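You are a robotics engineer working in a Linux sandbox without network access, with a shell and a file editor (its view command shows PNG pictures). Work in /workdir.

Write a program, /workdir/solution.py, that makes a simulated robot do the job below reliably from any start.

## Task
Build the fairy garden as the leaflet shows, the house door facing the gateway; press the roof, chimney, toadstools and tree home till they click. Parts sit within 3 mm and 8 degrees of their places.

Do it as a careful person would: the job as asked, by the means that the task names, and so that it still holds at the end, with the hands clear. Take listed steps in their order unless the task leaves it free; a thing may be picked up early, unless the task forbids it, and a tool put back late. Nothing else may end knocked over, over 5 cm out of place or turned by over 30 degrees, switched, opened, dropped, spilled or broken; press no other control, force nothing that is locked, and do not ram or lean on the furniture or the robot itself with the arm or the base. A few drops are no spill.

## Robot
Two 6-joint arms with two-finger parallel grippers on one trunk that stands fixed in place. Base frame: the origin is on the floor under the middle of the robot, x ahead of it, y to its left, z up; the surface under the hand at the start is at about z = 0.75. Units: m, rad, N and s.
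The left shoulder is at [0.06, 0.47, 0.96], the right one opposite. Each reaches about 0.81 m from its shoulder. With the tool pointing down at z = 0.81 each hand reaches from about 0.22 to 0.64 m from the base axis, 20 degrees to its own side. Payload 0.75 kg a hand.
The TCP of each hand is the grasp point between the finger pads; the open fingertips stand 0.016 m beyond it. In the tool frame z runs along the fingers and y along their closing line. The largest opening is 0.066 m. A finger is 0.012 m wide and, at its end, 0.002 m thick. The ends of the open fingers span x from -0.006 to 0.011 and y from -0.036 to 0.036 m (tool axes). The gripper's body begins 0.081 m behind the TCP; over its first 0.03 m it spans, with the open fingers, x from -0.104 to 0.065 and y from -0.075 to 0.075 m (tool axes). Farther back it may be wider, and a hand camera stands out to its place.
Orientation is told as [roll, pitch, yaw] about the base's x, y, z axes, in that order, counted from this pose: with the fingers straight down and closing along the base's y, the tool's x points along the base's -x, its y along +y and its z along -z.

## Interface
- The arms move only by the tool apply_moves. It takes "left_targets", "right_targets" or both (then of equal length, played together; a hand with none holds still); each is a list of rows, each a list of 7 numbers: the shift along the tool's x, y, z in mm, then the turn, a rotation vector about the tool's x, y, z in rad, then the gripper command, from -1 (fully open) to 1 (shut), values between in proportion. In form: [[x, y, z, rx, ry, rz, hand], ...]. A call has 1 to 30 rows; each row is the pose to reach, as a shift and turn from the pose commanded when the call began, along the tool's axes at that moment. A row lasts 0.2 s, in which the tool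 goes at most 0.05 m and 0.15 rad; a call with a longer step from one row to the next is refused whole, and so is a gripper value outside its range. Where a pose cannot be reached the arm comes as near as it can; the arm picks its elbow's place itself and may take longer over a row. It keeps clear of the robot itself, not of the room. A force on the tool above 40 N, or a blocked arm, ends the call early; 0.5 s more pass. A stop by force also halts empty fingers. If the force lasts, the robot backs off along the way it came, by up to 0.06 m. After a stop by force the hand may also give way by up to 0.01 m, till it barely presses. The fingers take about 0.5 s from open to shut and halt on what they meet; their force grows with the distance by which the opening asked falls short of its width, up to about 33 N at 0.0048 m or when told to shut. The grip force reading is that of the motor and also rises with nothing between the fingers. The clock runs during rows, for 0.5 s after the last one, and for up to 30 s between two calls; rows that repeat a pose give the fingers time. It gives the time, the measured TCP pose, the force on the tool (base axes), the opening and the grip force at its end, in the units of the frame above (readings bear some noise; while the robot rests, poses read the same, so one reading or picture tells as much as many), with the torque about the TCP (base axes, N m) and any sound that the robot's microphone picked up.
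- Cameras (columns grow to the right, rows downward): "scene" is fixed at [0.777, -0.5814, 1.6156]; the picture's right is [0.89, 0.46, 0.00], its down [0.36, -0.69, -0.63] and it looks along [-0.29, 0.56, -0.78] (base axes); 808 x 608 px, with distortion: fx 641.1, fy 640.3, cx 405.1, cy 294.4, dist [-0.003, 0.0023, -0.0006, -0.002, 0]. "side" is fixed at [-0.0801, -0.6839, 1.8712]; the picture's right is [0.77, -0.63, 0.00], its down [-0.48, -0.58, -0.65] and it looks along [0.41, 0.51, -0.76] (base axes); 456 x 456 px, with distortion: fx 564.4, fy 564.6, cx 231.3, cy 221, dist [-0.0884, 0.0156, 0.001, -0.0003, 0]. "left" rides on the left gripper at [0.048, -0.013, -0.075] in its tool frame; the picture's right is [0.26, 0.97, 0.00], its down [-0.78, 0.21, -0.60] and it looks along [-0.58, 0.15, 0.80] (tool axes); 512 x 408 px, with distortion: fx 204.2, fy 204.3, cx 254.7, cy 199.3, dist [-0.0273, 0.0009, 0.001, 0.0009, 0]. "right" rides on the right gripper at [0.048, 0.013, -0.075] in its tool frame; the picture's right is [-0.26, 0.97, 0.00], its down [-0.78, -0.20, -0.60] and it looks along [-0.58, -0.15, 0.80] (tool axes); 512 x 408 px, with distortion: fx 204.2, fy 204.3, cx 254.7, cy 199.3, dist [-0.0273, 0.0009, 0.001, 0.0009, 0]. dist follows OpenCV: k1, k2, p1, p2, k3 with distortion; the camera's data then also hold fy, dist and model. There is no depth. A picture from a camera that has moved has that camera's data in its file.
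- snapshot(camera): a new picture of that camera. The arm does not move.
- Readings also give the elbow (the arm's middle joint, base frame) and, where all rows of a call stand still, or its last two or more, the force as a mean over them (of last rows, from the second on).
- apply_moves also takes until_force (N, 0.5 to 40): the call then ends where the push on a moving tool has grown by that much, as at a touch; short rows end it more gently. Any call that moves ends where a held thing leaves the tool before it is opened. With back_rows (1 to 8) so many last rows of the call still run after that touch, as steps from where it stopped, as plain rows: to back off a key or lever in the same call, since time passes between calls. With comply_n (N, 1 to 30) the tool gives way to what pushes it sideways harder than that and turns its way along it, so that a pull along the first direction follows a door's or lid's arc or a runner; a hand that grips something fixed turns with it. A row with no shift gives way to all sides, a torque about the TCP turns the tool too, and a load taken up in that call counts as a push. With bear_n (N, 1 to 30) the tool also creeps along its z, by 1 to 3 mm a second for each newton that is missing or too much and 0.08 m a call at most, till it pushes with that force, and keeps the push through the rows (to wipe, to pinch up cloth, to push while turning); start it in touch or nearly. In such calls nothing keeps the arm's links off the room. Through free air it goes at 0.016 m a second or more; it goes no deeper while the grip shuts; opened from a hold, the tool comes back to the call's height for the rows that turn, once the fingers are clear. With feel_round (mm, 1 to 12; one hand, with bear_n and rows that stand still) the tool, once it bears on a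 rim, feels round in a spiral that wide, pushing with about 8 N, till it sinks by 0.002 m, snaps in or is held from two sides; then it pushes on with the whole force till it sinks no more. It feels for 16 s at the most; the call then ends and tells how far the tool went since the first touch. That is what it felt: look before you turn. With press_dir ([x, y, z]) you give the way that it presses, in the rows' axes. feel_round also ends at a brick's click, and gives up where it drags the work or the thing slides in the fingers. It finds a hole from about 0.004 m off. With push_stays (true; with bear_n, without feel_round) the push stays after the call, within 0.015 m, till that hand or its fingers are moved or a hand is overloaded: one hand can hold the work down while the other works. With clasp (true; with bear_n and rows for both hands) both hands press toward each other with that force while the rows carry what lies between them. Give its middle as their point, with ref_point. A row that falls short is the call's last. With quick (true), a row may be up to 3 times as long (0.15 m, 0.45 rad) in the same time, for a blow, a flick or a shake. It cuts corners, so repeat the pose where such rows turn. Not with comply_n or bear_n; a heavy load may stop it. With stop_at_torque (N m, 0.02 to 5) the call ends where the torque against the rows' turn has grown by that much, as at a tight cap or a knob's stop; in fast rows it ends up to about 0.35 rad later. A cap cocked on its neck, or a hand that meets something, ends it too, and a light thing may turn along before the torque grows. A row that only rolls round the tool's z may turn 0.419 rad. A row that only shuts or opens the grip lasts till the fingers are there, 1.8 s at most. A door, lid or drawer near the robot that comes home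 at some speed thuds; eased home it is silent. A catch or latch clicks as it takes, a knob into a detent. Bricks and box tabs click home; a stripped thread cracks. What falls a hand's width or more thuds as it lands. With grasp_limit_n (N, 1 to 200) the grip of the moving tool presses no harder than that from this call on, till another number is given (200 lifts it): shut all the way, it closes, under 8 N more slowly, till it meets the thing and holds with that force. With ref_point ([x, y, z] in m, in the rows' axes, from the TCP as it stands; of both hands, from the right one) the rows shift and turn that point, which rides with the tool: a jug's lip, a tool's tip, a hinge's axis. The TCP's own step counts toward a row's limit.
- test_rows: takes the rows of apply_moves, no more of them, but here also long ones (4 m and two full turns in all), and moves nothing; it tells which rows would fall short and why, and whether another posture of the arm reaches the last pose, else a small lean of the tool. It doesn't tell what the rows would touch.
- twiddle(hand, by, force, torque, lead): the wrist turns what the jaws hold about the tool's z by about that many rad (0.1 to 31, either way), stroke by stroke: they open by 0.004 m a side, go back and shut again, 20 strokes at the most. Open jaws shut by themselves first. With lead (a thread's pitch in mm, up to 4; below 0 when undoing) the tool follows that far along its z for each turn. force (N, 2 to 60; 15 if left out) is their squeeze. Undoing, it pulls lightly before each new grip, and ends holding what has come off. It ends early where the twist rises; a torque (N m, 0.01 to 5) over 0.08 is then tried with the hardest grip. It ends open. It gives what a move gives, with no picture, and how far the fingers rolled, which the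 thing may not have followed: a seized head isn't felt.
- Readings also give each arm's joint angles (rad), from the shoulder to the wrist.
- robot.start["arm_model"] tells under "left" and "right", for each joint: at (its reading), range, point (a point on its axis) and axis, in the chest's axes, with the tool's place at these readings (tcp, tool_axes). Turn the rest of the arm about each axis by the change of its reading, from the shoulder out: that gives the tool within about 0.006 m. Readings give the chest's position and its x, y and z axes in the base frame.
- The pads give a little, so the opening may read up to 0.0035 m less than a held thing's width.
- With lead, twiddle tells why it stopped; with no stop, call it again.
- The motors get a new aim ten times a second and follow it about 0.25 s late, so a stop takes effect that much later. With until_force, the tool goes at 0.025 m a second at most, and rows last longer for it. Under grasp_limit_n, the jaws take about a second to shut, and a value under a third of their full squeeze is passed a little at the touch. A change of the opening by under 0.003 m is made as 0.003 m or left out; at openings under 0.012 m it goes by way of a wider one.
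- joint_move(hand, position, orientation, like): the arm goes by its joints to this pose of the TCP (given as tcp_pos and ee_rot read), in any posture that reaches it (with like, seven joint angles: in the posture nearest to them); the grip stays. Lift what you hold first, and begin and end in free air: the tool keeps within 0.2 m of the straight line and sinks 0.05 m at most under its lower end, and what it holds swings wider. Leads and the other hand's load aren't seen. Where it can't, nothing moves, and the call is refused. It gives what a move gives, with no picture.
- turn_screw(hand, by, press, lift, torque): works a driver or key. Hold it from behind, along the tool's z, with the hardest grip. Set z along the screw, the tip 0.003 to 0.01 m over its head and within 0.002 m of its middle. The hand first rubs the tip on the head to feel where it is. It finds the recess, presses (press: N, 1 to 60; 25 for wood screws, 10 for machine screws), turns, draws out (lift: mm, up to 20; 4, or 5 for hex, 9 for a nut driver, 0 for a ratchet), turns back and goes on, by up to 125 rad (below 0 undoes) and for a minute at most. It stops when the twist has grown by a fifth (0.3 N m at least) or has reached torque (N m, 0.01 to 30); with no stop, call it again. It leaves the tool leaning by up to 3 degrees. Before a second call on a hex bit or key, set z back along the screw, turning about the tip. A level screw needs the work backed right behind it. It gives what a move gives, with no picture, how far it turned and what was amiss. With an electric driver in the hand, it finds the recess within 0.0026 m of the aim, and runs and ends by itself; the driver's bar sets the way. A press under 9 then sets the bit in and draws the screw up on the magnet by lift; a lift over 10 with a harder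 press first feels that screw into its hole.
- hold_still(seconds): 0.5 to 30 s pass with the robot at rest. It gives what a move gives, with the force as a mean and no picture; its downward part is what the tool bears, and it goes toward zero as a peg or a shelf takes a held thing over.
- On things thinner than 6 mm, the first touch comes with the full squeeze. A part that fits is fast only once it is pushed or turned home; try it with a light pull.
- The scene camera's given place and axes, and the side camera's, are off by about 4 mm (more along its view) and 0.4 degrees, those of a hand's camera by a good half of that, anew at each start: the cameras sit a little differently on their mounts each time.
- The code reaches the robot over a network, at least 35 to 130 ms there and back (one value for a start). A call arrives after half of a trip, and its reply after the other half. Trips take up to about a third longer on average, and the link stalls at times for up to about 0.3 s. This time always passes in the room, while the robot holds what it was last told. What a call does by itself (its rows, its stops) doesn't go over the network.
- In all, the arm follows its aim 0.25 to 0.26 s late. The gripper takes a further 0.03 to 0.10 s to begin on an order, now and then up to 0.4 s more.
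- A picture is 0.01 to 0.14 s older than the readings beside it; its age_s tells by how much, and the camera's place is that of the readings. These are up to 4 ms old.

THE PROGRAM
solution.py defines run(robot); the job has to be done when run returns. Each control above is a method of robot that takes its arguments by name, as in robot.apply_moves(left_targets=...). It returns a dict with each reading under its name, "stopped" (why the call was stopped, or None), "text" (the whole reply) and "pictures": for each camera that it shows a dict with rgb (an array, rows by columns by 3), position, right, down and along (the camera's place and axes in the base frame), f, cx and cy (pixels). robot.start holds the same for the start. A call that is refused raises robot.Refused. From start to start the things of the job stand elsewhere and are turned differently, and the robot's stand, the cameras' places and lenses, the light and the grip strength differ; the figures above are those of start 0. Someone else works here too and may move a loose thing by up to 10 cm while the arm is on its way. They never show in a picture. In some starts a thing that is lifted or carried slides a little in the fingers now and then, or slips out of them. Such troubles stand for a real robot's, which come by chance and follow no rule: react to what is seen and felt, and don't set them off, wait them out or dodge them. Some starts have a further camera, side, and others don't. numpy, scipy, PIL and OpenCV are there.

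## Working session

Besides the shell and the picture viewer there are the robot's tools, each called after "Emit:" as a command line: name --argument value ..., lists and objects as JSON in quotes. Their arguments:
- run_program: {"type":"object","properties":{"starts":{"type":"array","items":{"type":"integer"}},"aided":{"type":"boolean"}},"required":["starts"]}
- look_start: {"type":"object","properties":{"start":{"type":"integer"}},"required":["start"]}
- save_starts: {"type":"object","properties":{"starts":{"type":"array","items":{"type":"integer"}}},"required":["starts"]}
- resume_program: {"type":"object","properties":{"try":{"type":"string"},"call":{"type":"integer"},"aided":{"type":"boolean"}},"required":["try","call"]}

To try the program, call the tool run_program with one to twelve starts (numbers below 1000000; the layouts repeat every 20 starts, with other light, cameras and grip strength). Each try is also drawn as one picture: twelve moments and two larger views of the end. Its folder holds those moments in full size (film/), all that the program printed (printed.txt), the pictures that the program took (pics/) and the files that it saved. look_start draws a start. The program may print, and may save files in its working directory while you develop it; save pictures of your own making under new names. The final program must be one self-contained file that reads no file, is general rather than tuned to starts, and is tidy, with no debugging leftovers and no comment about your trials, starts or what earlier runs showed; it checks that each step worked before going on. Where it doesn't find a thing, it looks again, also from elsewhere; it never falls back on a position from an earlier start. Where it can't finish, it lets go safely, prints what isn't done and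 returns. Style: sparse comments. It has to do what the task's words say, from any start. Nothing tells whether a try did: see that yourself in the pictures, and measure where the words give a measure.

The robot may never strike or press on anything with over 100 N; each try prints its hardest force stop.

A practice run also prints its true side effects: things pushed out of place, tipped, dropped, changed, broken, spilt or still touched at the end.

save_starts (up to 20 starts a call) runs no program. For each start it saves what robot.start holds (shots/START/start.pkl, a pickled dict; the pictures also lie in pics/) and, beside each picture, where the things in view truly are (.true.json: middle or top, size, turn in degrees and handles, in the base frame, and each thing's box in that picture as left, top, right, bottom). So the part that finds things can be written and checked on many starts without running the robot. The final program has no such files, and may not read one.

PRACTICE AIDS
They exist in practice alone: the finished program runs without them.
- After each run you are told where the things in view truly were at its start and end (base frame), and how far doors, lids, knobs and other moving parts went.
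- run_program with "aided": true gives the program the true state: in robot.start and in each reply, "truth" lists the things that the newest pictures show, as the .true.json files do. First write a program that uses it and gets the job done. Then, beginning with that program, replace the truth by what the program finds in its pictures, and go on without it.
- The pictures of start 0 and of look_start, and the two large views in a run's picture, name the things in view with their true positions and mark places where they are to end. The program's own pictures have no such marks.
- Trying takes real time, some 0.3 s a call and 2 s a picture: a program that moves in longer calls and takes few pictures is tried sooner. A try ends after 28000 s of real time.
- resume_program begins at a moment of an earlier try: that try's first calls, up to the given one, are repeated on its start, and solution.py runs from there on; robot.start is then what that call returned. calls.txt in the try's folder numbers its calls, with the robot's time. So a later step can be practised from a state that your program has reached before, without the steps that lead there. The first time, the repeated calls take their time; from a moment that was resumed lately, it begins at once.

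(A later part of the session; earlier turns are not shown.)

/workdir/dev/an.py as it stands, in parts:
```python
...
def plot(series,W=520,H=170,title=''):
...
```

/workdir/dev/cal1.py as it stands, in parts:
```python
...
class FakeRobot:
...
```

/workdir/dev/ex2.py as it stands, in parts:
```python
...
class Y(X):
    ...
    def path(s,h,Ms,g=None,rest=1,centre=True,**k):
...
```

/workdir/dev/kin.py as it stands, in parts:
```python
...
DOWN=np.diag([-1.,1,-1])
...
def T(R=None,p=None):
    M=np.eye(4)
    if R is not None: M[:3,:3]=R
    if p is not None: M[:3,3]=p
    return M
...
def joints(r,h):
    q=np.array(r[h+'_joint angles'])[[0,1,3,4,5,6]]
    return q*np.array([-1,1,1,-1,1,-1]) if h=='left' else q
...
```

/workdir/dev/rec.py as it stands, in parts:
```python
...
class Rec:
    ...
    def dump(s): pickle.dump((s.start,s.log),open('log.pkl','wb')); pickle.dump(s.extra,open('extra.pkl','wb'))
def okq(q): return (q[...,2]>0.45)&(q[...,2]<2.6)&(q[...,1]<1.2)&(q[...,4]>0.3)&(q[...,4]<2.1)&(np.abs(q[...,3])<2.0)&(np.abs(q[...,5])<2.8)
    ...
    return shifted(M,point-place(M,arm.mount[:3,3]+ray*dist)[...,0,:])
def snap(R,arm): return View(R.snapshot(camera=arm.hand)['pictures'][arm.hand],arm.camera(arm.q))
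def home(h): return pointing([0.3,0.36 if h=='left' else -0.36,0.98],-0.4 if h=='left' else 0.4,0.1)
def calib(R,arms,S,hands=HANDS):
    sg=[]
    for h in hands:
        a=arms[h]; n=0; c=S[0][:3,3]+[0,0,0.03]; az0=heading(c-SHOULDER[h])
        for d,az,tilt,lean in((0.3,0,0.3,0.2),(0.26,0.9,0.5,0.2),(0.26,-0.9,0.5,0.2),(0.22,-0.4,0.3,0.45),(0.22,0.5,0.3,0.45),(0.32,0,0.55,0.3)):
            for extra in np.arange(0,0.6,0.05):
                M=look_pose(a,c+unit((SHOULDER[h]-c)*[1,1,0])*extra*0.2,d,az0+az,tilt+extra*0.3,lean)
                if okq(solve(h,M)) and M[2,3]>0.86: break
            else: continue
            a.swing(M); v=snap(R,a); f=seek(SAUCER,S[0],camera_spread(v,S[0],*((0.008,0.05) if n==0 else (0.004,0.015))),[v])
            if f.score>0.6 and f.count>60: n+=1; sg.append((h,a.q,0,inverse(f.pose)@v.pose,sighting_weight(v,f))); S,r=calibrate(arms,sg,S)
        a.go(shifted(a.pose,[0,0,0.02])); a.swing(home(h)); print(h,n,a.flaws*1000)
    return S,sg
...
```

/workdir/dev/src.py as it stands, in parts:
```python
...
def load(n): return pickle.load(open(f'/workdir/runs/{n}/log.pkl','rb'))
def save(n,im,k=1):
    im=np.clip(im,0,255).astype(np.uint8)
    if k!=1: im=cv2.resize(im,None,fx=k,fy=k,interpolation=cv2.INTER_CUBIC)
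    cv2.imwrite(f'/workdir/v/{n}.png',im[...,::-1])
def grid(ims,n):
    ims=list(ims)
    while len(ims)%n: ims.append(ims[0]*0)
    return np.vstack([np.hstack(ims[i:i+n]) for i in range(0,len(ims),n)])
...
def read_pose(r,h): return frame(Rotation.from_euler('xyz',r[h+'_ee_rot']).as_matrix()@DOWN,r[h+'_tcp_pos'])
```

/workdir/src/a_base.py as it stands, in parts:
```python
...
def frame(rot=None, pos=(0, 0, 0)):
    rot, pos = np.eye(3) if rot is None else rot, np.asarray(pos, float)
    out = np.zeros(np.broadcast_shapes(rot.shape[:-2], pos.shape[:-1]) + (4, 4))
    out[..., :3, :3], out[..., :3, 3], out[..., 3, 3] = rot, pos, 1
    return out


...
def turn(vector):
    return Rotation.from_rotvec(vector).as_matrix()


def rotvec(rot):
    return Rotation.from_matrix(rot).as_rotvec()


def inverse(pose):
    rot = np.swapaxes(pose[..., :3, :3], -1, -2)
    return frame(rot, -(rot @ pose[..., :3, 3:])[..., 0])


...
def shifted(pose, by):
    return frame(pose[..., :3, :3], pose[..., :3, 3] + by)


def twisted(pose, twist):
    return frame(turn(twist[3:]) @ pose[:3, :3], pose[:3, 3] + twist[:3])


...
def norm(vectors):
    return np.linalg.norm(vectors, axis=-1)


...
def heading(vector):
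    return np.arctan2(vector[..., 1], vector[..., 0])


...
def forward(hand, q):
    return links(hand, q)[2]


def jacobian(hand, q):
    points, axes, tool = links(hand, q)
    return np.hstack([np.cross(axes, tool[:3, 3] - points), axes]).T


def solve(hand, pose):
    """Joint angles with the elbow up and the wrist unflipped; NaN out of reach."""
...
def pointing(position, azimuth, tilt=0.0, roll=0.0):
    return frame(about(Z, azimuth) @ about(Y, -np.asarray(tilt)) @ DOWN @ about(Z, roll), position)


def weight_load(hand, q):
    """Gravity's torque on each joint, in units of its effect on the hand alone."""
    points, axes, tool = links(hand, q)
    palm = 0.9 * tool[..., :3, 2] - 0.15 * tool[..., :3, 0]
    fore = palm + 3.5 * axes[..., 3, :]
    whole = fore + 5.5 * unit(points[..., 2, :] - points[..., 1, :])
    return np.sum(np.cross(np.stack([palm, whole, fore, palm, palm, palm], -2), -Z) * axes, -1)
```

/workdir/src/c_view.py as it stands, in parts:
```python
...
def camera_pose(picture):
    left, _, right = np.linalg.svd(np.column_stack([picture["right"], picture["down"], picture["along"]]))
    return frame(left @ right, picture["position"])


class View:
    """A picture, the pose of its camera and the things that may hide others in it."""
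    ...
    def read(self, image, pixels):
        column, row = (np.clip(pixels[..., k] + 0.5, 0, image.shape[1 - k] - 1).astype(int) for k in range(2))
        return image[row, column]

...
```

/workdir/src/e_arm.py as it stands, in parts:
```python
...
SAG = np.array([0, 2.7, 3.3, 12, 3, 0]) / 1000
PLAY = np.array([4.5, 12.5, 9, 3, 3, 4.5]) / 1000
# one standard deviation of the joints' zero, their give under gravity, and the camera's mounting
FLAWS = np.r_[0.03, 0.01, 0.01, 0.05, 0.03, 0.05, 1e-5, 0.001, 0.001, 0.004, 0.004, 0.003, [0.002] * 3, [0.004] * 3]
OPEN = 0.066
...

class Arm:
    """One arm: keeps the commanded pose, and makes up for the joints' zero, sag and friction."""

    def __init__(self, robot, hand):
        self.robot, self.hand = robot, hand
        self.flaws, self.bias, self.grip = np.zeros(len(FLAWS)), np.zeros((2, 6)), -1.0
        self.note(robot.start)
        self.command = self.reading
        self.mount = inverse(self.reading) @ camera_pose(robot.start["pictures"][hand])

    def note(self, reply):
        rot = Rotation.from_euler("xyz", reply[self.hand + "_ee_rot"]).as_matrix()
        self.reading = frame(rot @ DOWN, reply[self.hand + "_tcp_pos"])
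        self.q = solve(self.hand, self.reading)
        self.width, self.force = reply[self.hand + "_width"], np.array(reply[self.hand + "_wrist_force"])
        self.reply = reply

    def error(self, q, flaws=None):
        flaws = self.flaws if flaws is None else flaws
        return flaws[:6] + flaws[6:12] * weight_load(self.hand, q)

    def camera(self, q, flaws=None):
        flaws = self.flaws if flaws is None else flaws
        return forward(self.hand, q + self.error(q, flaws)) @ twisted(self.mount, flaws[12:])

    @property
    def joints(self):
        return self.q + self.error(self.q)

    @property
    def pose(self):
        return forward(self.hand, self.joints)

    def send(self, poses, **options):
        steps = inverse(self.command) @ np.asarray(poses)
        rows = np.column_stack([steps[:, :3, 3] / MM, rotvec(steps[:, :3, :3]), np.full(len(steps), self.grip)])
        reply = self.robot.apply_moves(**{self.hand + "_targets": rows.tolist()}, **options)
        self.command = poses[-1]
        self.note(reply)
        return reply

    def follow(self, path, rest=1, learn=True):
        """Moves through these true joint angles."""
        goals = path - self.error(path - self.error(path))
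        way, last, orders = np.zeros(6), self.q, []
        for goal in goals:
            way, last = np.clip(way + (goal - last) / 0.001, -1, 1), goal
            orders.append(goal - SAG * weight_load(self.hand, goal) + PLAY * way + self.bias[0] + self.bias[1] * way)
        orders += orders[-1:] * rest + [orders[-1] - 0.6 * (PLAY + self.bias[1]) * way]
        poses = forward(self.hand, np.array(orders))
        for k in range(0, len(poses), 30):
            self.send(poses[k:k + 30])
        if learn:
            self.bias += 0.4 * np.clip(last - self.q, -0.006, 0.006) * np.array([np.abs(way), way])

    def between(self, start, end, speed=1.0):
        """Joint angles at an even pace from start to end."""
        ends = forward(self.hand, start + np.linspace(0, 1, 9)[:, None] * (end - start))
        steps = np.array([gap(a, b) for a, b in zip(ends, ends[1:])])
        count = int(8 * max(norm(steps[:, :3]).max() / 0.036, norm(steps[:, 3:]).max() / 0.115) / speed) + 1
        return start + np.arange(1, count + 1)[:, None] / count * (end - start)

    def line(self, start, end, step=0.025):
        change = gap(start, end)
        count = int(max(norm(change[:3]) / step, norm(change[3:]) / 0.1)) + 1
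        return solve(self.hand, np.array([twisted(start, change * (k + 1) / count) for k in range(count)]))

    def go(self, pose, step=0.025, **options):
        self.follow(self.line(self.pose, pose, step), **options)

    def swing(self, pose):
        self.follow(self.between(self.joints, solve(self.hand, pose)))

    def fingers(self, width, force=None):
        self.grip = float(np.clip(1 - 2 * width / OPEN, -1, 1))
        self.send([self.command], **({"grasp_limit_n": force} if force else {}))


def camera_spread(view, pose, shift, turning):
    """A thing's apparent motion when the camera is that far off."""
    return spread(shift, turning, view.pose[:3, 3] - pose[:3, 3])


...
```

View /workdir/v/a.png

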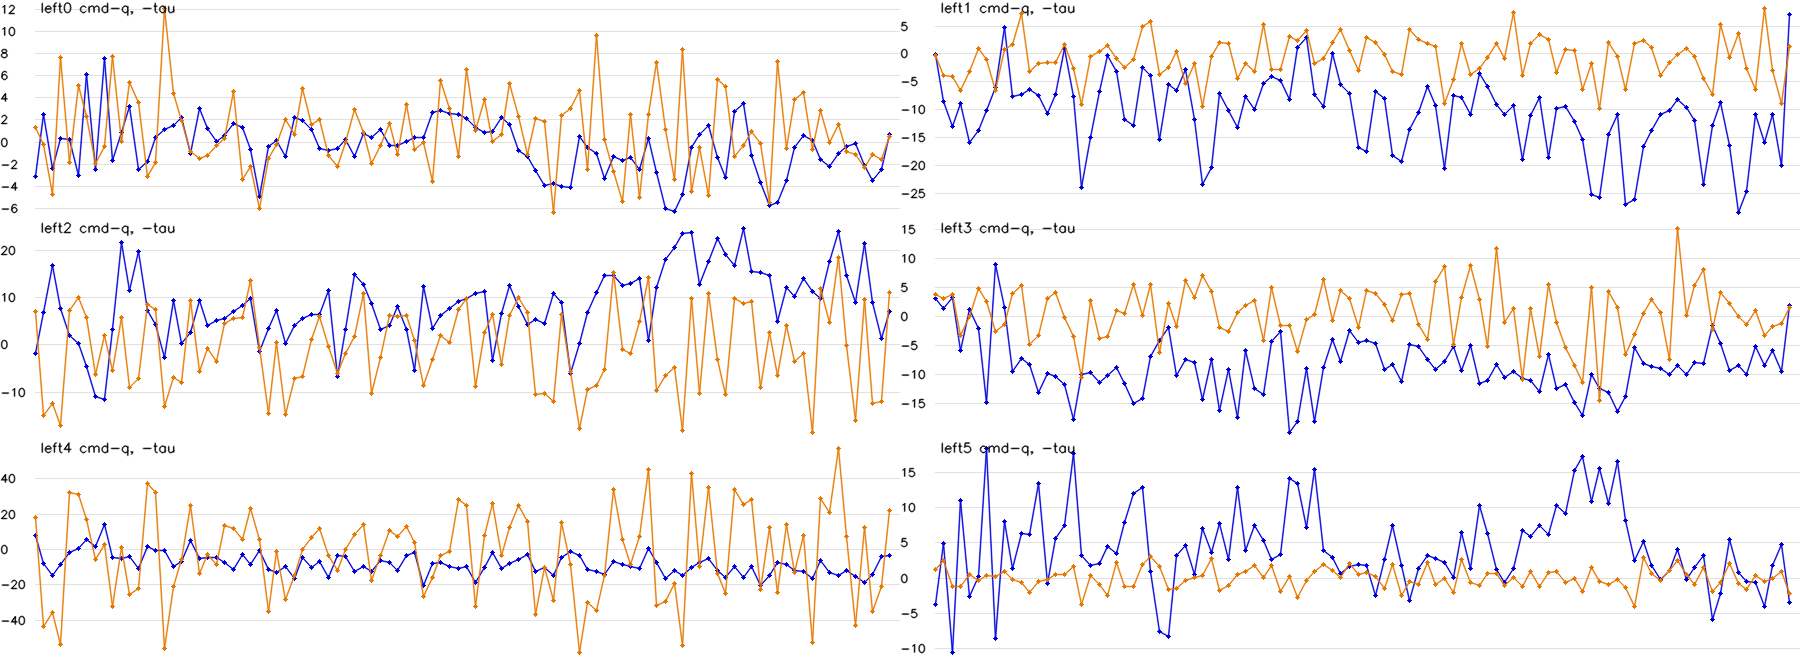

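```bash
cd /workdir; cat > solution.py <<'E'
import sys; sys.path.insert(0,'/workdir/dev')
from rec import *
def run(robot):
    R=Rec(robot)
    try: main(R)
    finally: R.dump()
def main(R):
    a=Arm(R,'right'); h='right'; T0=list(R.truth)
    mode=0 if abs(T0[0]['centre'][0]-0.539)<0.002 else 1 if T0[0]['centre'][0]<0.4 else 2
    M=pointing([0.38,-0.05,0.88],0.9,0.3); a.swing(M); q0=solve(h,a.command)
    def S(tag,qs,**k): R.tag=tag; a.send(forward(h,np.array(qs)),**k)
    if mode==0:
        for i in range(12): S('zero',[q0])
        for i in range(6): S('zero5',[q0]*5)
        for i in range(3): R.tag='hold'; R.hold_still(seconds=3)
        for i in range(12): S('outback',[q0+0.03,q0,q0])
        for i in range(12): S('outback2',[q0+0.03]); S('outback2b',[q0,q0])
        for i in range(12): S('dither',[q0+0.03,q0-0.022,q0+0.016,q0-0.011,q0+0.007,q0-0.004,q0])
    if mode==1:
        for s in (1,-1,1):
            for i in range(26): q0=q0+s*np.array([1,2,-2,1,1,1])*0.001; S('ramp',[q0])
    if mode==2:
        for i in range(10):
            R.tag='jm'; R.joint_move(hand=h,position=(M[:3,3]+[0.02,0.02,0.03]).tolist(),orientation=Rotation.from_matrix(M[:3,:3]@DOWN).as_euler('xyz').tolist())
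            R.tag='jm2'; R.joint_move(hand=h,position=(M[:3,3]).tolist(),orientation=Rotation.from_matrix(M[:3,:3]@DOWN).as_euler('xyz').tolist())
        a.command=M; q0=solve(h,M)
        for i in range(8):
            S('far',q0+np.r_[1:5,3:-1:-1,0][:,None]*np.array([-0.04,-0.03,0.02,0.03,0.02,0.05]))
        for i in range(8):
            S('far2',q0+np.r_[1:5][:,None]*np.array([-0.04,-0.03,0.02,0.03,0.02,0.05])); S('far2b',q0+np.r_[3:-1:-1,0][:,None]*np.array([-0.04,-0.03,0.02,0.03,0.02,0.05]))
E
```

```text
(no output)
```

Emit:
run_program --starts '[0,1,2]' --aided true

```text
start 0: the program crashed; ended at 68 s after 59 calls; force stops 0; side effects: none; picture: runs/008_start0/film.png
truly, at the start (base frame, m): garden saucer middle [0.539, 0.013, 0.767], turned -94.0 degrees; pot house middle [0.506, -0.404, 0.777], turned -88.0 degrees; round stepping stone middle [0.436, -0.342, 0.758], turned 97.0 degrees; square stepping stone middle [0.556, -0.168, 0.758], turned -123.0 degrees; three-sided stepping stone middle [0.507, -0.161, 0.758], turned 79.0 degrees; little flower pot middle [0.708, -0.285, 0.769], turned 154.0 degrees; fence panel middle [0.422, 0.335, 0.78], turned -93.0 degrees; fence panel middle [0.467, 0.333, 0.78], turned -93.0 degrees; fence panel middle [0.512, 0.331, 0.78], turned -93.0 degrees; garden gateway middle [0.557, 0.329, 0.798], turned -93.0 degrees; house roof middle [0.426, -0.239, 0.768], turned 21.0 degrees; chimney middle [0.354, 0.378, 0.756], turned 162.0 degrees; tall stalk middle [0.626, 0.196, 0.757], turned 53.0 degrees; red toadstool cap middle [0.358, -0.066, 0.76], turned -125.0 degrees; short stalk middle [0.628, 0.397, 0.757], turned -4.0 degrees; orange toadstool cap middle [0.268,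 -0.263, 0.759], turned -140.0 degrees
truly, at the end (base frame, m): garden saucer middle [0.539, 0.013, 0.767], turned -94.0 degrees; pot house middle [0.506, -0.404, 0.777], turned -88.0 degrees; round stepping stone middle [0.436, -0.342, 0.758], turned 97.0 degrees; square stepping stone middle [0.556, -0.168, 0.758], turned -123.0 degrees; three-sided stepping stone middle [0.507, -0.161, 0.758], turned 79.0 degrees; little flower pot middle [0.708, -0.285, 0.769], turned 154.0 degrees; fence panel middle [0.422, 0.335, 0.78], turned -93.0 degrees; fence panel middle [0.467, 0.333, 0.78], turned -93.0 degrees; fence panel middle [0.512, 0.331, 0.78], turned -93.0 degrees; garden gateway middle [0.557, 0.329, 0.798], turned -93.0 degrees; house roof middle [0.426, -0.239, 0.768], turned 21.0 degrees; chimney middle [0.354, 0.378, 0.756], turned 162.0 degrees; tall stalk middle [0.626, 0.196, 0.757], turned 53.0 degrees; red toadstool cap middle [0.358, -0.066, 0.76], turned -125.0 degrees; short stalk middle [0.628, 0.397, 0.757], turned -4.0 degrees; orange toadstool cap middle [0.268, -0.263, 0.759], turned -140.0 degrees
Traceback (most recent call last):
  File "solution.py", line 5, in run
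    try: main(R)
         ~~~~^^^
  File "solution.py", line 18, in main
    for i in range(12): S('dither',[q0+0.03,q0-0.022,q0+0.016,q0-0.011,q0+0.007,q0-0.004,q0])
                        ~^^^^^^^^^^^^^^^^^^^^^^^^^^^^^^^^^^^^^^^^^^^^^^^^^^^^^^^^^^^^^^^^^^^^
  File "solution.py", line 11, in S
    def S(tag,qs,**k): R.tag=tag; a.send(forward(h,np.array(qs)),**k)
                                  ~~~~~~^^^^^^^^^^^^^^^^^^^^^^^^^^^^^
  File "/workdir/src/e_arm.py", line 52, in send
    reply = self.robot.apply_moves(**{self.hand + "_targets": rows.tolist()}, **options)
  File "/workdir/dev/rec.py", line 6, in call
    r=getattr(s.r,name)(**k)
Refused: row 2 steps farther than a row can; nothing moved

start 1: the program ran to its end; ended at 67 s after 79 calls; force stops 0; side effects: none; picture: runs/008_start1/film.png
truly, at the start (base frame, m): garden saucer middle [0.366, 0.008, 0.767], turned 179.0 degrees; pot house middle [0.617, -0.259, 0.777], turned 76.0 degrees; round stepping stone middle [0.518, -0.163, 0.758], turned -68.0 degrees; square stepping stone middle [0.344, 0.173, 0.758], turned -131.0 degrees; three-sided stepping stone middle [0.325, -0.312, 0.758], turned -96.0 degrees; little flower pot middle [0.742, -0.253, 0.769], turned -139.0 degrees; fence panel middle [0.452, 0.365, 0.78], turned -92.0 degrees; fence panel middle [0.497, 0.363, 0.78], turned -92.0 degrees; fence panel middle [0.542, 0.362, 0.78], turned -92.0 degrees; garden gateway middle [0.587, 0.36, 0.798], turned -92.0 degrees; house roof middle [0.579, -0.055, 0.773], turned 65.0 degrees; chimney middle [0.506, 0.451, 0.756], turned 57.0 degrees; tall stalk middle [0.663, 0.282, 0.757], turned -15.0 degrees; red toadstool cap middle [0.414, -0.182, 0.76], turned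 136.0 degrees; short stalk middle [0.371, 0.38, 0.757], turned -162.0 degrees; orange toadstool cap middle [0.656, -0.396, 0.759], turned 147.0 degrees
truly, at the end (base frame, m): garden saucer middle [0.366, 0.008, 0.767], turned 179.0 degrees; pot house middle [0.617, -0.259, 0.777], turned 76.0 degrees; round stepping stone middle [0.518, -0.163, 0.758], turned -68.0 degrees; square stepping stone middle [0.344, 0.173, 0.758], turned -131.0 degrees; three-sided stepping stone middle [0.325, -0.312, 0.758], turned -96.0 degrees; little flower pot middle [0.742, -0.253, 0.769], turned -139.0 degrees; fence panel middle [0.452, 0.365, 0.78], turned -92.0 degrees; fence panel middle [0.497, 0.363, 0.78], turned -92.0 degrees; fence panel middle [0.542, 0.362, 0.78], turned -92.0 degrees; garden gateway middle [0.587, 0.36, 0.798], turned -92.0 degrees; house roof middle [0.579, -0.055, 0.773], turned 65.0 degrees; chimney middle [0.506, 0.451, 0.756], turned 57.0 degrees; tall stalk middle [0.663, 0.282, 0.757], turned -15.0 degrees; red toadstool cap middle [0.414, -0.182, 0.76], turned 136.0 degrees; short stalk middle [0.371, 0.38, 0.757], turned -162.0 degrees; orange toadstool cap middle [0.656, -0.396, 0.759], turned 147.0 degrees

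start 2: the program ran to its end; ended at 67 s after 45 calls; force stops 0; side effects: none; picture: runs/008_start2/film.png
truly, at the start (base frame, m): garden saucer middle [0.545, 0.04, 0.767], turned -90.0 degrees; pot house middle [0.39, -0.376, 0.777], turned 60.0 degrees; round stepping stone middle [0.403, -0.165, 0.758], turned -168.0 degrees; square stepping stone middle [0.471, -0.336, 0.758], turned -114.0 degrees; three-sided stepping stone middle [0.374, -0.112, 0.758], turned 67.0 degrees; little flower pot middle [0.632, -0.289, 0.769], turned -145.0 degrees; fence panel middle [0.45, 0.34, 0.78], turned -90.0 degrees; fence panel middle [0.495, 0.34, 0.78], turned -90.0 degrees; fence panel middle [0.54, 0.34, 0.78], turned -90.0 degrees; garden gateway middle [0.585, 0.34, 0.798], turned -90.0 degrees; house roof middle [0.613, -0.146, 0.771], turned 2.0 degrees; chimney middle [0.638, 0.206, 0.756], turned -124.0 degrees; tall stalk middle [0.379, 0.17, 0.757], turned 103.0 degrees; red toadstool cap middle [0.435, -0.239, 0.76], turned -95.0 degrees; short stalk middle [0.592, 0.416, 0.757], turned 179.0 degrees; orange toadstool cap middle [0.492, -0.217, 0.759], turned 163.0 degrees
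truly, at the end (base frame, m): garden saucer middle [0.545, 0.04, 0.767], turned -90.0 degrees; pot house middle [0.39, -0.376, 0.777], turned 60.0 degrees; round stepping stone middle [0.403, -0.165, 0.758], turned -168.0 degrees; square stepping stone middle [0.471, -0.336, 0.758], turned -114.0 degrees; three-sided stepping stone middle [0.374, -0.112, 0.758], turned 67.0 degrees; little flower pot middle [0.632, -0.289, 0.769], turned -145.0 degrees; fence panel middle [0.45, 0.34, 0.78], turned -90.0 degrees; fence panel middle [0.495, 0.34, 0.78], turned -90.0 degrees; fence panel middle [0.54, 0.34, 0.78], turned -90.0 degrees; garden gateway middle [0.585, 0.34, 0.798], turned -90.0 degrees; house roof middle [0.613, -0.146, 0.771], turned 2.0 degrees; chimney middle [0.638, 0.206, 0.756], turned -124.0 degrees; tall stalk middle [0.379, 0.17, 0.757], turned 103.0 degrees; red toadstool cap middle [0.435, -0.239, 0.76], turned -95.0 degrees; short stalk middle [0.592, 0.416, 0.757], turned 179.0 degrees; orange toadstool cap middle [0.492, -0.217, 0.759], turned 163.0 degrees
```

```bash
cd /workdir/dev; cat > t.py <<'E'
from src import *
from an import plot
ims=[];h='right'
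for n in range(3):
    st,log=load(f'008_start{n}'); cmd=read_pose(st,h); D=[];Q=[];C=[];P=[]
    for e in log:
        if e['name']=='apply_moves': r=np.array(e['k'][h+'_targets'][-1]); cmd=cmd@frame(turn(r[3:6]),r[:3]*MM)
        if e['name']=='joint_move': cmd=frame(Rotation.from_euler('xyz',e['k']['orientation']).as_matrix()@DOWN,e['k']['position'])
        if e['tag'] in('outback2','jm','far2',''): continue
        q=solve(h,read_pose(e['r'],h)); Q.append(q); C.append(solve(h,cmd)); P.append(gap(cmd,read_pose(e['r'],h)))
    Q=np.array(Q)*1000;C=np.array(C)*1000;P=np.array(P)*1000
    if n==1:
        ims+=[plot([(C[:,j]-C[0,j],Q[:,j]-C[0,j]) for j in js],W=600,H=330,title=f'ramp q vs cmd {js}') for js in((0,3),(1,2),(4,5))]
    else: ims+=[plot(list((Q-C).T[:3]),W=600,H=330,title='q-cmd 012'),plot(list((Q-C).T[3:]),W=600,H=330,title='q-cmd 345'),plot(list(P.T[:3]),W=600,H=330,title='xyz')]
save('a',grid(ims,3))
E
python t.py
```

```text
(no output)
```

View /workdir/v/a.png

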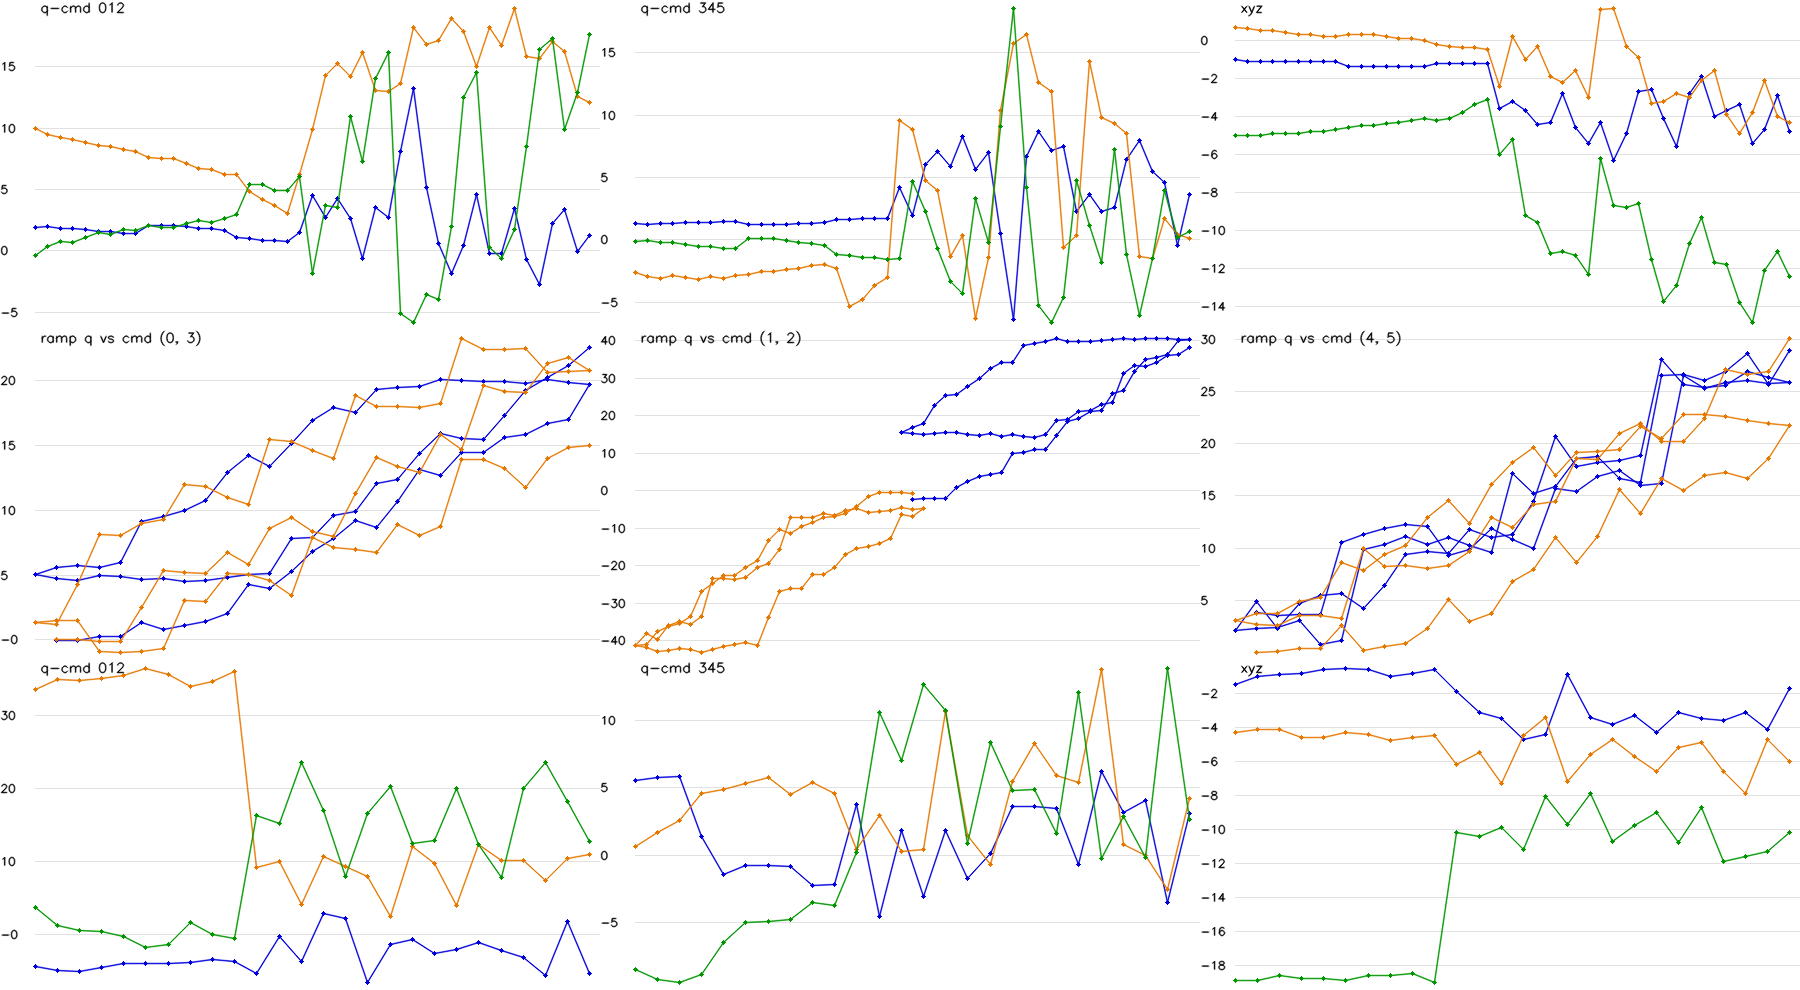

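```bash
cd /workdir; cat > solution.py <<'E'
import sys; sys.path.insert(0,'/workdir/dev')
from rec import *
def run(robot):
    R=Rec(robot)
    try: main(R)
    finally: R.dump()
def main(R):
    a=Arm(R,'right'); h='right'
    M=pointing([0.38,-0.05,0.88],0.9,0.3); a.swing(M); q0=solve(h,a.command); w=np.array([1,-1,1,1,1,1])*0.001
    def S(tag,qs,**k): R.tag=tag; a.send(forward(h,q0+np.array(qs)[:,None]*w),**k)
    P={'step':[0,0],'geo':[20,10,5,2.5,1.2,0.5,0],'lin':list(np.arange(38,-1,-2.)),'dither':[0,-25,0,18,0,-14,11,-8,6,-4,2,0],'wait':[0]*10}
    for tag,p in P.items():
        for i in range(9): S(tag,[20,40,40]+p)
    for i in range(9): S('',[20,40,40,0]); S('',[0]); S('after',[0]*3)
E
```

```text
(no output)
```

Emit:
run_program --starts '[0]'

```text
start 0: the program ran to its end; ended at 179 s after 73 calls; force stops 0; side effects: none; picture: runs/009_start0/film.png
truly, at the start (base frame, m): garden saucer middle [0.539, 0.013, 0.767], turned -94.0 degrees; pot house middle [0.506, -0.404, 0.777], turned -88.0 degrees; round stepping stone middle [0.436, -0.342, 0.758], turned 97.0 degrees; square stepping stone middle [0.556, -0.168, 0.758], turned -123.0 degrees; three-sided stepping stone middle [0.507, -0.161, 0.758], turned 79.0 degrees; little flower pot middle [0.708, -0.285, 0.769], turned 154.0 degrees; fence panel middle [0.422, 0.335, 0.78], turned -93.0 degrees; fence panel middle [0.467, 0.333, 0.78], turned -93.0 degrees; fence panel middle [0.512, 0.331, 0.78], turned -93.0 degrees; garden gateway middle [0.557, 0.329, 0.798], turned -93.0 degrees; house roof middle [0.426, -0.239, 0.768], turned 21.0 degrees; chimney middle [0.354, 0.378, 0.756], turned 162.0 degrees; tall stalk middle [0.626, 0.196, 0.757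], turned 53.0 degrees; red toadstool cap middle [0.358, -0.066, 0.76], turned -125.0 degrees; short stalk middle [0.628, 0.397, 0.757], turned -4.0 degrees; orange toadstool cap middle [0.268, -0.263, 0.759], turned -140.0 degrees
truly, at the end (base frame, m): garden saucer middle [0.539, 0.013, 0.767], turned -94.0 degrees; pot house middle [0.506, -0.404, 0.777], turned -88.0 degrees; round stepping stone middle [0.436, -0.342, 0.758], turned 97.0 degrees; square stepping stone middle [0.556, -0.168, 0.758], turned -123.0 degrees; three-sided stepping stone middle [0.507, -0.161, 0.758], turned 79.0 degrees; little flower pot middle [0.708, -0.285, 0.769], turned 154.0 degrees; fence panel middle [0.422, 0.335, 0.78], turned -93.0 degrees; fence panel middle [0.467, 0.333, 0.78], turned -93.0 degrees; fence panel middle [0.512, 0.331, 0.78], turned -93.0 degrees; garden gateway middle [0.557, 0.329, 0.798], turned -93.0 degrees; house roof middle [0.426, -0.239, 0.768], turned 21.0 degrees; chimney middle [0.354, 0.378, 0.756], turned 162.0 degrees; tall stalk middle [0.626, 0.196, 0.757], turned 53.0 degrees; red toadstool cap middle [0.358, -0.066, 0.76], turned -125.0 degrees; short stalk middle [0.628, 0.397, 0.757], turned -4.0 degrees; orange toadstool cap middle [0.268, -0.263, 0.759], turned -140.0 degrees
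```

```bash
cd /workdir/dev; cat > t.py <<'E'
from src import *
from an import plot
ims=[];h='right'
st,log=load(f'009_start0'); cmd=read_pose(st,h); Q=[];P=[];tags=[]
for e in log:
    r=np.array(e['k'][h+'_targets'][-1]); cmd=cmd@frame(turn(r[3:6]),r[:3]*MM)
    if e['tag']=='': continue
    Q.append(solve(h,read_pose(e['r'],h))-solve(h,cmd)); P.append(gap(cmd,read_pose(e['r'],h))); tags.append(e['tag'])
Q=np.array(Q)*1000;P=np.array(P)*1000;tags=np.array(tags)
for t in dict.fromkeys(tags): print(t,Q[tags==t].mean(0).round(1),Q[tags==t].std(0).round(1),P[tags==t].std(0).round(1))
save('a',grid([plot(list(Q.T[:3]),W=600,H=330,title='q-cmd 012'),plot(list(Q.T[3:]),W=600,H=330,title='q-cmd 345'),plot(list(P.T[:3]),W=600,H=330,title='xyz')],3))
E
python t.py
```

```text
step [ 2.7 -9.7 11.5  2.8  5.3  4.1] [1.8 2.8 2.8 3.3 2.6 4.4] [0.6 0.7 1.2 1.4 1.9 2.4]
geo [ 5.1 -8.5  7.9  4.9  6.   3.1] [1.6 1.9 3.4 3.5 2.8 4.4] [0.5 0.5 0.3 1.9 2.2 2.5]
lin [ 4.1 -8.9  9.3  6.9  3.4 -0.3] [1.4 1.5 4.4 3.7 3.3 3.1] [0.5 0.6 0.6 1.9 2.6 1.4]
dither [-2.2  2.9  1.6  1.   2.7 -1.1] [1.4 1.9 2.9 2.8 4.1 3.2] [0.5 0.8 0.6 2.6 2.5 1.6]
wait [ 0.4 -7.7  3.6  3.6  7.3  0.5] [2.1 3.5 3.8 2.3 3.6 3.8] [1.  0.6 1.  2.1 2.7 1.9]
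after [ 0.2 -9.   9.   3.9  4.7  0.8] [2.1 1.8 3.8 3.3 3.2 4. ] [0.8 0.8 0.9 1.6 2.8 2.3]
```

View /workdir/v/a.png

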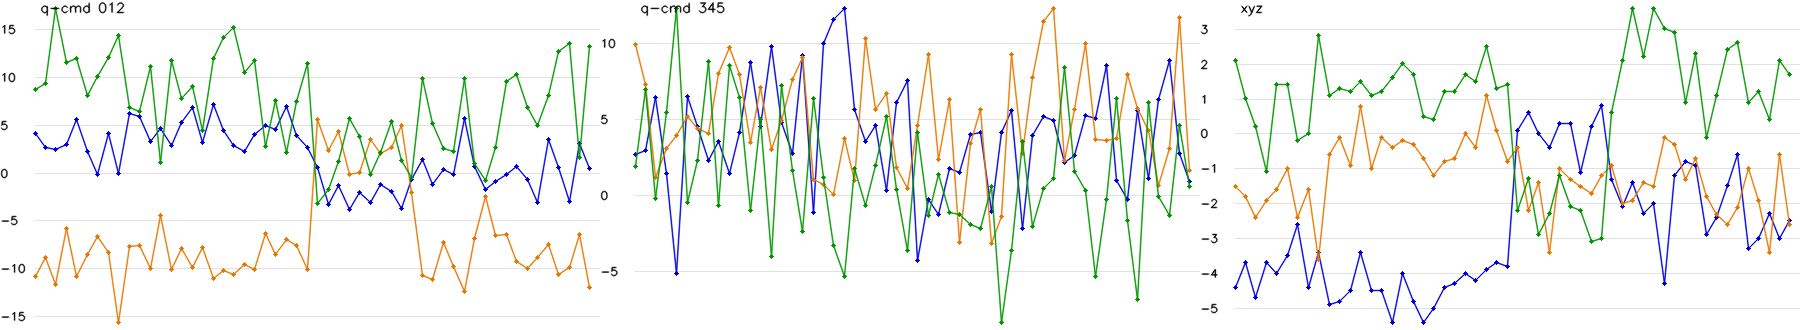

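```bash
cd /workdir/dev; cat > t.py <<'E'
from src import *
from kin import joints
h='right'
st,log=load(f'009_start0'); cmd=read_pose(st,h); Q=[];P=[];tags=[];D=[]
for e in log:
    r=np.array(e['k'][h+'_targets'][-1]); cmd=cmd@frame(turn(r[3:6]),r[:3]*MM)
    if e['tag']=='': continue
    q=joints(e['r'],h); Q.append(q-solve(h,cmd)); P.append(gap(cmd,forward(h,q))); tags.append(e['tag']); D.append(gap(forward(h,q),read_pose(e['r'],h)))
Q=np.array(Q)*1000;P=np.array(P)*1000;tags=np.array(tags);D=np.array(D)*1000
for t in dict.fromkeys(tags): print(t,Q[tags==t].mean(0).round(1),Q[tags==t].std(0).round(1),P[tags==t].std(0).round(1))
print('pose - fk',D.mean(0),D.std(0))
for n in ('004_start0','004_start2','007_start1'):
  st,log=load(n)
  for h in HANDS:
    A=[];B=[];D=[]
    for e in log:
        if e['name']=='snapshot' and e['k']['camera']==h:
            C=camera_pose(e['r']['pictures'][h]); A.append(inverse(read_pose(e['last'],h))@C); B.append(inverse(forward(h,joints(e['last'],h)))@C); D.append(gap(forward(h,joints(e['last'],h)),read_pose(e['last'],h)))
    print(n,h,'pose',np.std([gap(A[0],a) for a in A],0)*1000,'joints',np.std([gap(B[0],a) for a in B],0)*1000,np.mean(D,0)[:3]*1000)
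print(e['r'].keys(), [e for e in log if e['name']=='snapshot'][-1]['r']['pictures'][h]['position'].tolist(),[e for e in log if e['name']=='snapshot'][-1]['r']['pictures'][h]['right'].tolist())
E
python t.py
```

```text
step [ 2.8 -9.4 10.8  2.2  6.9  3.8] [2.1 2.5 3.5 3.2 3.5 4.7] [0.8 0.8 1.2 1.7 1.5 2.4]
geo [ 5.3 -7.9  7.2  5.1  7.1  2.2] [2.1 1.9 2.9 2.9 2.8 3.3] [0.7 0.7 0.5 2.3 2.2 1.8]
lin [ 3.9 -8.5  8.7  7.1  4.2 -1.5] [1.3 1.6 4.2 2.7 3.5 2.4] [0.5 0.8 0.5 1.9 1.8 1.3]
dither [-2.4  3.4  1.2  1.2  4.4 -2.1] [1.9 2.1 3.4 2.2 4.3 1.9] [0.7 0.9 0.8 2.8 2.6 1.5]
wait [ 1.3 -7.5  3.2  3.2  8.3  0.3] [2.1 3.6 4.3 2.1 4.1 4.7] [1.1 0.6 1.1 2.2 3.1 2.6]
after [ 0.  -9.1  8.8  3.9  5.2 -0.2] [1.8 1.7 3.5 3.1 2.5 3.4] [0.7 0.9 0.8 1.8 2.4 2.2]
pose - fk [ 0.09  0.04  0.06  0.95 -0.3  -0.88] [0.33 0.29 0.37 1.03 0.98 1.03]
004_start0 left pose [0.29 0.23 0.21 1.11 1.32 1.03] joints [0.35 0.34 0.25 1.02 1.08 1.16] [-0.16 -0.18  0.08]
004_start0 right pose [0.45 0.8  0.34 0.76 0.7  0.94] joints [0.45 0.94 0.43 0.94 1.01 0.94] [ 0.05 -0.01 -0.08]
004_start2 left pose [0.29 0.15 0.17 1.29 1.32 0.35] joints [0.32 0.21 0.31 1.   1.03 0.83] [0.14 0.05 0.02]
004_start2 right pose [0.84 0.28 0.19 0.81 0.64 0.44] joints [0.81 0.35 0.36 0.82 0.76 0.94] [0.06 0.07 0.14]
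007_start1 left pose [0.46 0.36 0.28 1.34 1.3  0.37] joints [0.49 0.4  0.34 1.52 1.85 0.93] [ 0.02 -0.03  0.08]
007_start1 right pose [0.85 1.   0.49 1.09 0.77 0.75] joints [0.9  0.96 0.51 1.11 0.57 0.86] [ 0.06 -0.03  0.16]
dict_keys(['stopped', 'text', 'taken', 'truth', 'pictures']) [0.47, -0.0213, 0.9079] [0.4834, 0.8676, 0.1167]
```

```bash
cd /workdir/src; python - <<'E'
s=open('e_arm.py').read()
a=s.index('class Arm:'); b=s.index('def camera_spread')
s=s[:a]+'''class Arm:
    """One arm: keeps track of the commanded pose, and makes up for the joints' zero, sag and friction."""

    def __init__(self, robot, hand):
        self.robot, self.hand = robot, hand
        self.flaws, self.way, self.grip = np.zeros(len(FLAWS)), np.zeros(6), -1.0
        self.note(robot.start)
        self.command = forward(hand, self.q)
        self.mount = inverse(self.command) @ camera_pose(robot.start["pictures"][hand])

    def note(self, reply):
        hand, self.reply = self.hand, reply
        q = np.delete(reply[hand + "_joint angles"], 2) * ((-1, 1, 1, -1, 1, -1) if hand == "left" else 1)
        rot = Rotation.from_euler("xyz", reply[hand + "_ee_rot"]).as_matrix()
        weight = np.array([3.5] * 3 + [0.6] * 3)
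        slope = jacobian(hand, q) * weight[:, None]
        off = gap(forward(hand, q), frame(rot @ DOWN, reply[hand + "_tcp_pos"])) * weight
        self.q = q + np.linalg.solve(slope.T @ slope + np.eye(6), slope.T @ off)
        self.width, self.force = reply[hand + "_width"], np.array(reply[hand + "_wrist_force"])

    def error(self, q, flaws=None):
        flaws = self.flaws if flaws is None else flaws
        return flaws[:6] + flaws[6:12] * weight_load(self.hand, q)

    def camera(self, q, flaws=None):
        flaws = self.flaws if flaws is None else flaws
        return forward(self.hand, q + self.error(q, flaws)) @ twisted(self.mount, flaws[12:])

    @property
    def joints(self):
        return self.q + self.error(self.q)

    @property
    def pose(self):
        return forward(self.hand, self.joints)

    def send(self, poses, **options):
        steps = inverse(self.command) @ np.asarray(poses)
        rows = np.column_stack([steps[:, :3, 3] / MM, rotvec(steps[:, :3, :3]), np.full(len(steps), self.grip)])
        reply = self.robot.apply_moves(**{self.hand + "_targets": rows.tolist()}, **options)
        self.command = poses[-1]
        self.note(reply)
        return reply

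    def order(self, q):
        return forward(self.hand, q - SAG * weight_load(self.hand, q) + PLAY * self.way)

    def follow(self, path, learn=0.6, ease=(0.5, 0.8, 0.94, 1)):
        """Moves through these true joint angles; in free air, learn tells how far the result corrects the command."""
        goals = np.vstack([self.q, path - self.error(path - self.error(path))])
        goals = np.vstack([goals[:-1], goals[-2] + np.outer(ease, goals[-1] - goals[-2])])
        poses = []
        for before, goal in zip(goals, goals[1:]):
            self.way = np.clip(self.way + (goal - before) / 0.0005, -1, 1)
            poses.append(self.order(goal))
        for k in range(0, len(poses), 30):
            self.send(poses[k:k + 30])
        self.command = twisted(self.command, learn * gap(self.command, self.order(self.q)))

    def between(self, start, end, speed=1.0):
        """Joint angles at an even pace from start to end."""
        ends = forward(self.hand, start + np.linspace(0, 1, 9)[:, None] * (end - start))
        steps = np.array([gap(a, b) for a, b in zip(ends, ends[1:])])
        count = int(8 * max(norm(steps[:, :3]).max() / 0.036, norm(steps[:, 3:]).max() / 0.115) / speed) + 1
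        return start + np.arange(1, count + 1)[:, None] / count * (end - start)

    def line(self, start, end, step=0.025):
        change = gap(start, end)
        count = int(max(norm(change[:3]) / step, norm(change[3:]) / 0.1)) + 1
        return solve(self.hand, np.array([twisted(start, change * (k + 1) / count) for k in range(count)]))

    def go(self, pose, step=0.025, **options):
        self.follow(self.line(self.pose, pose, step), **options)

    def swing(self, pose):
        self.follow(self.between(self.joints, solve(self.hand, pose)))

    def nudge(self, held, goal, **options):
        """A short, exact move of a frame that rides with the tool; joints are turned back only where that is needed."""
        now = self.pose @ held
        slope = jacobian(self.hand, self.joints)
        slope[:3] += np.cross(slope[3:].T, now[:3, 3] - self.pose[:3, 3]).T
        weight = np.array([1, 1, 0.4, 0.03, 0.03, 0.03]) / (0.3 * MM)
        slope, wanted = slope * weight[:, None], gap(now, goal) * weight
        best = (np.inf, None)
        for free in product((0, 1), repeat=6):
            part = slope * free
            change = np.linalg.solve(part.T @ part + np.eye(6) / 0.05 ** 2, part.T @ wanted)
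            doubt = 0.2 * PLAY * (change * self.way < 0)
            best = min(best, (norm(part @ change - wanted) ** 2 + np.sum((slope * doubt) ** 2), change), key=lambda b: b[0])
        self.follow(self.joints + best[1][None], **{"ease": (0.6, 0.9, 1), **options})

    def fingers(self, width, force=None):
        self.grip = float(np.clip(1 - 2 * width / OPEN, -1, 1))
        self.send([self.command], **({"grasp_limit_n": force} if force else {}))


'''+s[b:]
s=s.replace("PLAY = np.array([4.5, 12.5, 9, 3, 3, 4.5])","PLAY = np.array([4.5, 11.5, 8, 3, 3, 3])")
open('e_arm.py','w').write(s)
s=open('/workdir/dev/rec.py').read()
s=s.replace("def snap(R,arm): return View(R.snapshot(camera=arm.hand)['pictures'][arm.hand],arm.camera(arm.q))","""def snap(R,arm):
    p=R.snapshot(camera=arm.hand)['pictures'][arm.hand]; q=solve(arm.hand,camera_pose(p)@inverse(arm.mount)); v=View(p,arm.camera(q)); v.q=q; return v""").replace("sg.append((h,a.q,","sg.append((h,v.q,")
open('/workdir/dev/rec.py','w').write(s)
E
cd /workdir; cat > solution.py <<'E'
import sys; sys.path.insert(0,'/workdir/dev')
from rec import *
def run(robot):
    R=Rec(robot)
    try: main(R)
    finally: R.dump()
def main(R):
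    arms={h:Arm(R,h) for h in HANDS}; T0=list(R.truth)
    for h in HANDS: arms[h].swing(home(h))
    rng=np.random.default_rng(0); out=[]; R.extra['ctl']=out
    for h in HANDS:
        a=arms[h]; EE=[]
        for k in range(10):
            while True:
                p=np.array([0.38,0,0.87])+rng.uniform(-1,1,3)*[0.08,0.08,0]; M=pointing(p,heading(p-SHOULDER[h])+rng.uniform(-1,1),rng.uniform(0,0.9))
                if okq(solve(h,M)): break
            R.tag='ctl'; a.swing(shifted(M,[0,0,0.05])); E=[]; held=frame(pos=[0,0,0.02]); P=M@held
            for dz in (0.015,0.008,0.004,0.003,0.002,-0.003,-0.009):
                G=shifted(P,[0,0,dz]); w=a.way.copy(); q=a.q
                if dz==0.015: a.go(G@inverse(held),step=0.012)
                else: a.nudge(held,G)
                E.append(gap(G,a.pose@held)*1000); out.append((h,k,dz,w,a.way.copy(),q,a.q,E[-1]))
            EE.append(E); a.go(shifted(M,[0,0,0.05]))
        print(h); print(np.sqrt(np.mean(np.square(EE),0)).round(1).T); a.swing(home(h))
E
cd dev; cat > hull.py <<'E'
from src import *
from cal1 import FakeRobot
st,log=load('007_start0'); ex=pickle.load(open('/workdir/runs/007_start0/extra.pkl','rb'))
arms={h:Arm(FakeRobot(st),h) for h in HANDS}
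for h in HANDS: arms[h].flaws=ex['flaws'][h]
V=[]
for e in log:
    if e['name']=='snapshot' and e['tag']=='hull' and e['k']['camera']=='right':
        for a in arms.values(): a.note(e['last'])
        v=View(e['r']['pictures']['right'],arms['right'].camera(arms['right'].q)); v.tool=arms['left'].pose; V.append(v)
if __name__=='__main__':
    save('a',grid([(np.clip(v.image[::-1,::-1]/200,0,1)**0.6*255)[100:] for v in V[:20:2]+V[1:4:2]],4))
E
python hull.py
```

```text
(no output)
```

Emit:
run_program --starts '[2]' --aided true

```text
start 2: the program ran to its end; ended at 290 s after 184 calls; force stops 0; side effects: none; picture: runs/010_start2/film.png
truly, at the start (base frame, m): garden saucer middle [0.545, 0.04, 0.767], turned -90.0 degrees; pot house middle [0.39, -0.376, 0.777], turned 60.0 degrees; round stepping stone middle [0.403, -0.165, 0.758], turned -168.0 degrees; square stepping stone middle [0.471, -0.336, 0.758], turned -114.0 degrees; three-sided stepping stone middle [0.374, -0.112, 0.758], turned 67.0 degrees; little flower pot middle [0.632, -0.289, 0.769], turned -145.0 degrees; fence panel middle [0.45, 0.34, 0.78], turned -90.0 degrees; fence panel middle [0.495, 0.34, 0.78], turned -90.0 degrees; fence panel middle [0.54, 0.34, 0.78], turned -90.0 degrees; garden gateway middle [0.585, 0.34, 0.798], turned -90.0 degrees; house roof middle [0.613, -0.146, 0.771], turned 2.0 degrees; chimney middle [0.638, 0.206, 0.756], turned -124.0 degrees; tall stalk middle [0.379, 0.17, 0.757], turned 103.0 degrees; red toadstool cap middle [0.435, -0.239, 0.76], turned -95.0 degrees; short stalk middle [0.592, 0.416, 0.757], turned 179.0 degrees; orange toadstool cap middle [0.492, -0.217, 0.759], turned 163.0 degrees
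truly, at the end (base frame, m): garden saucer middle [0.545, 0.04, 0.767], turned -90.0 degrees; pot house middle [0.39, -0.376, 0.777], turned 60.0 degrees; round stepping stone middle [0.403, -0.165, 0.758], turned -168.0 degrees; square stepping stone middle [0.471, -0.336, 0.758], turned -114.0 degrees; three-sided stepping stone middle [0.374, -0.112, 0.758], turned 67.0 degrees; little flower pot middle [0.632, -0.289, 0.769], turned -145.0 degrees; fence panel middle [0.45, 0.34, 0.78], turned -90.0 degrees; fence panel middle [0.495, 0.34, 0.78], turned -90.0 degrees; fence panel middle [0.54, 0.34, 0.78], turned -90.0 degrees; garden gateway middle [0.585, 0.34, 0.798], turned -90.0 degrees; house roof middle [0.613, -0.146, 0.771], turned 2.0 degrees; chimney middle [0.638, 0.206, 0.756], turned -124.0 degrees; tall stalk middle [0.379, 0.17, 0.757], turned 103.0 degrees; red toadstool cap middle [0.435, -0.239, 0.76], turned -95.0 degrees; short stalk middle [0.592, 0.416, 0.757], turned 179.0 degrees; orange toadstool cap middle [0.492, -0.217, 0.759], turned 163.0 degrees
left
[[1.2 0.7 0.4 0.7 0.5 0.8 1.1]
 [0.6 0.8 0.6 1.  0.6 0.6 1.1]
 [1.3 1.2 0.5 1.5 1.4 2.  1.8]
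 [4.1 4.4 3.7 4.8 4.9 3.4 7.6]
 [1.6 4.1 5.5 4.8 5.3 5.8 9.1]
 [3.4 1.9 2.7 2.5 3.3 4.6 4.2]]
right
[[0.8 0.7 0.6 0.7 0.6 0.6 0.5]
 [0.9 0.7 0.5 0.7 0.8 0.9 0.5]
 [2.  0.9 1.7 1.7 2.  1.9 1.2]
 [2.8 4.5 4.4 5.  4.9 5.  4.9]
 [2.9 2.2 3.  6.1 5.1 5.6 5.1]
 [4.5 2.9 2.4 2.5 3.5 2.9 3. ]]
```

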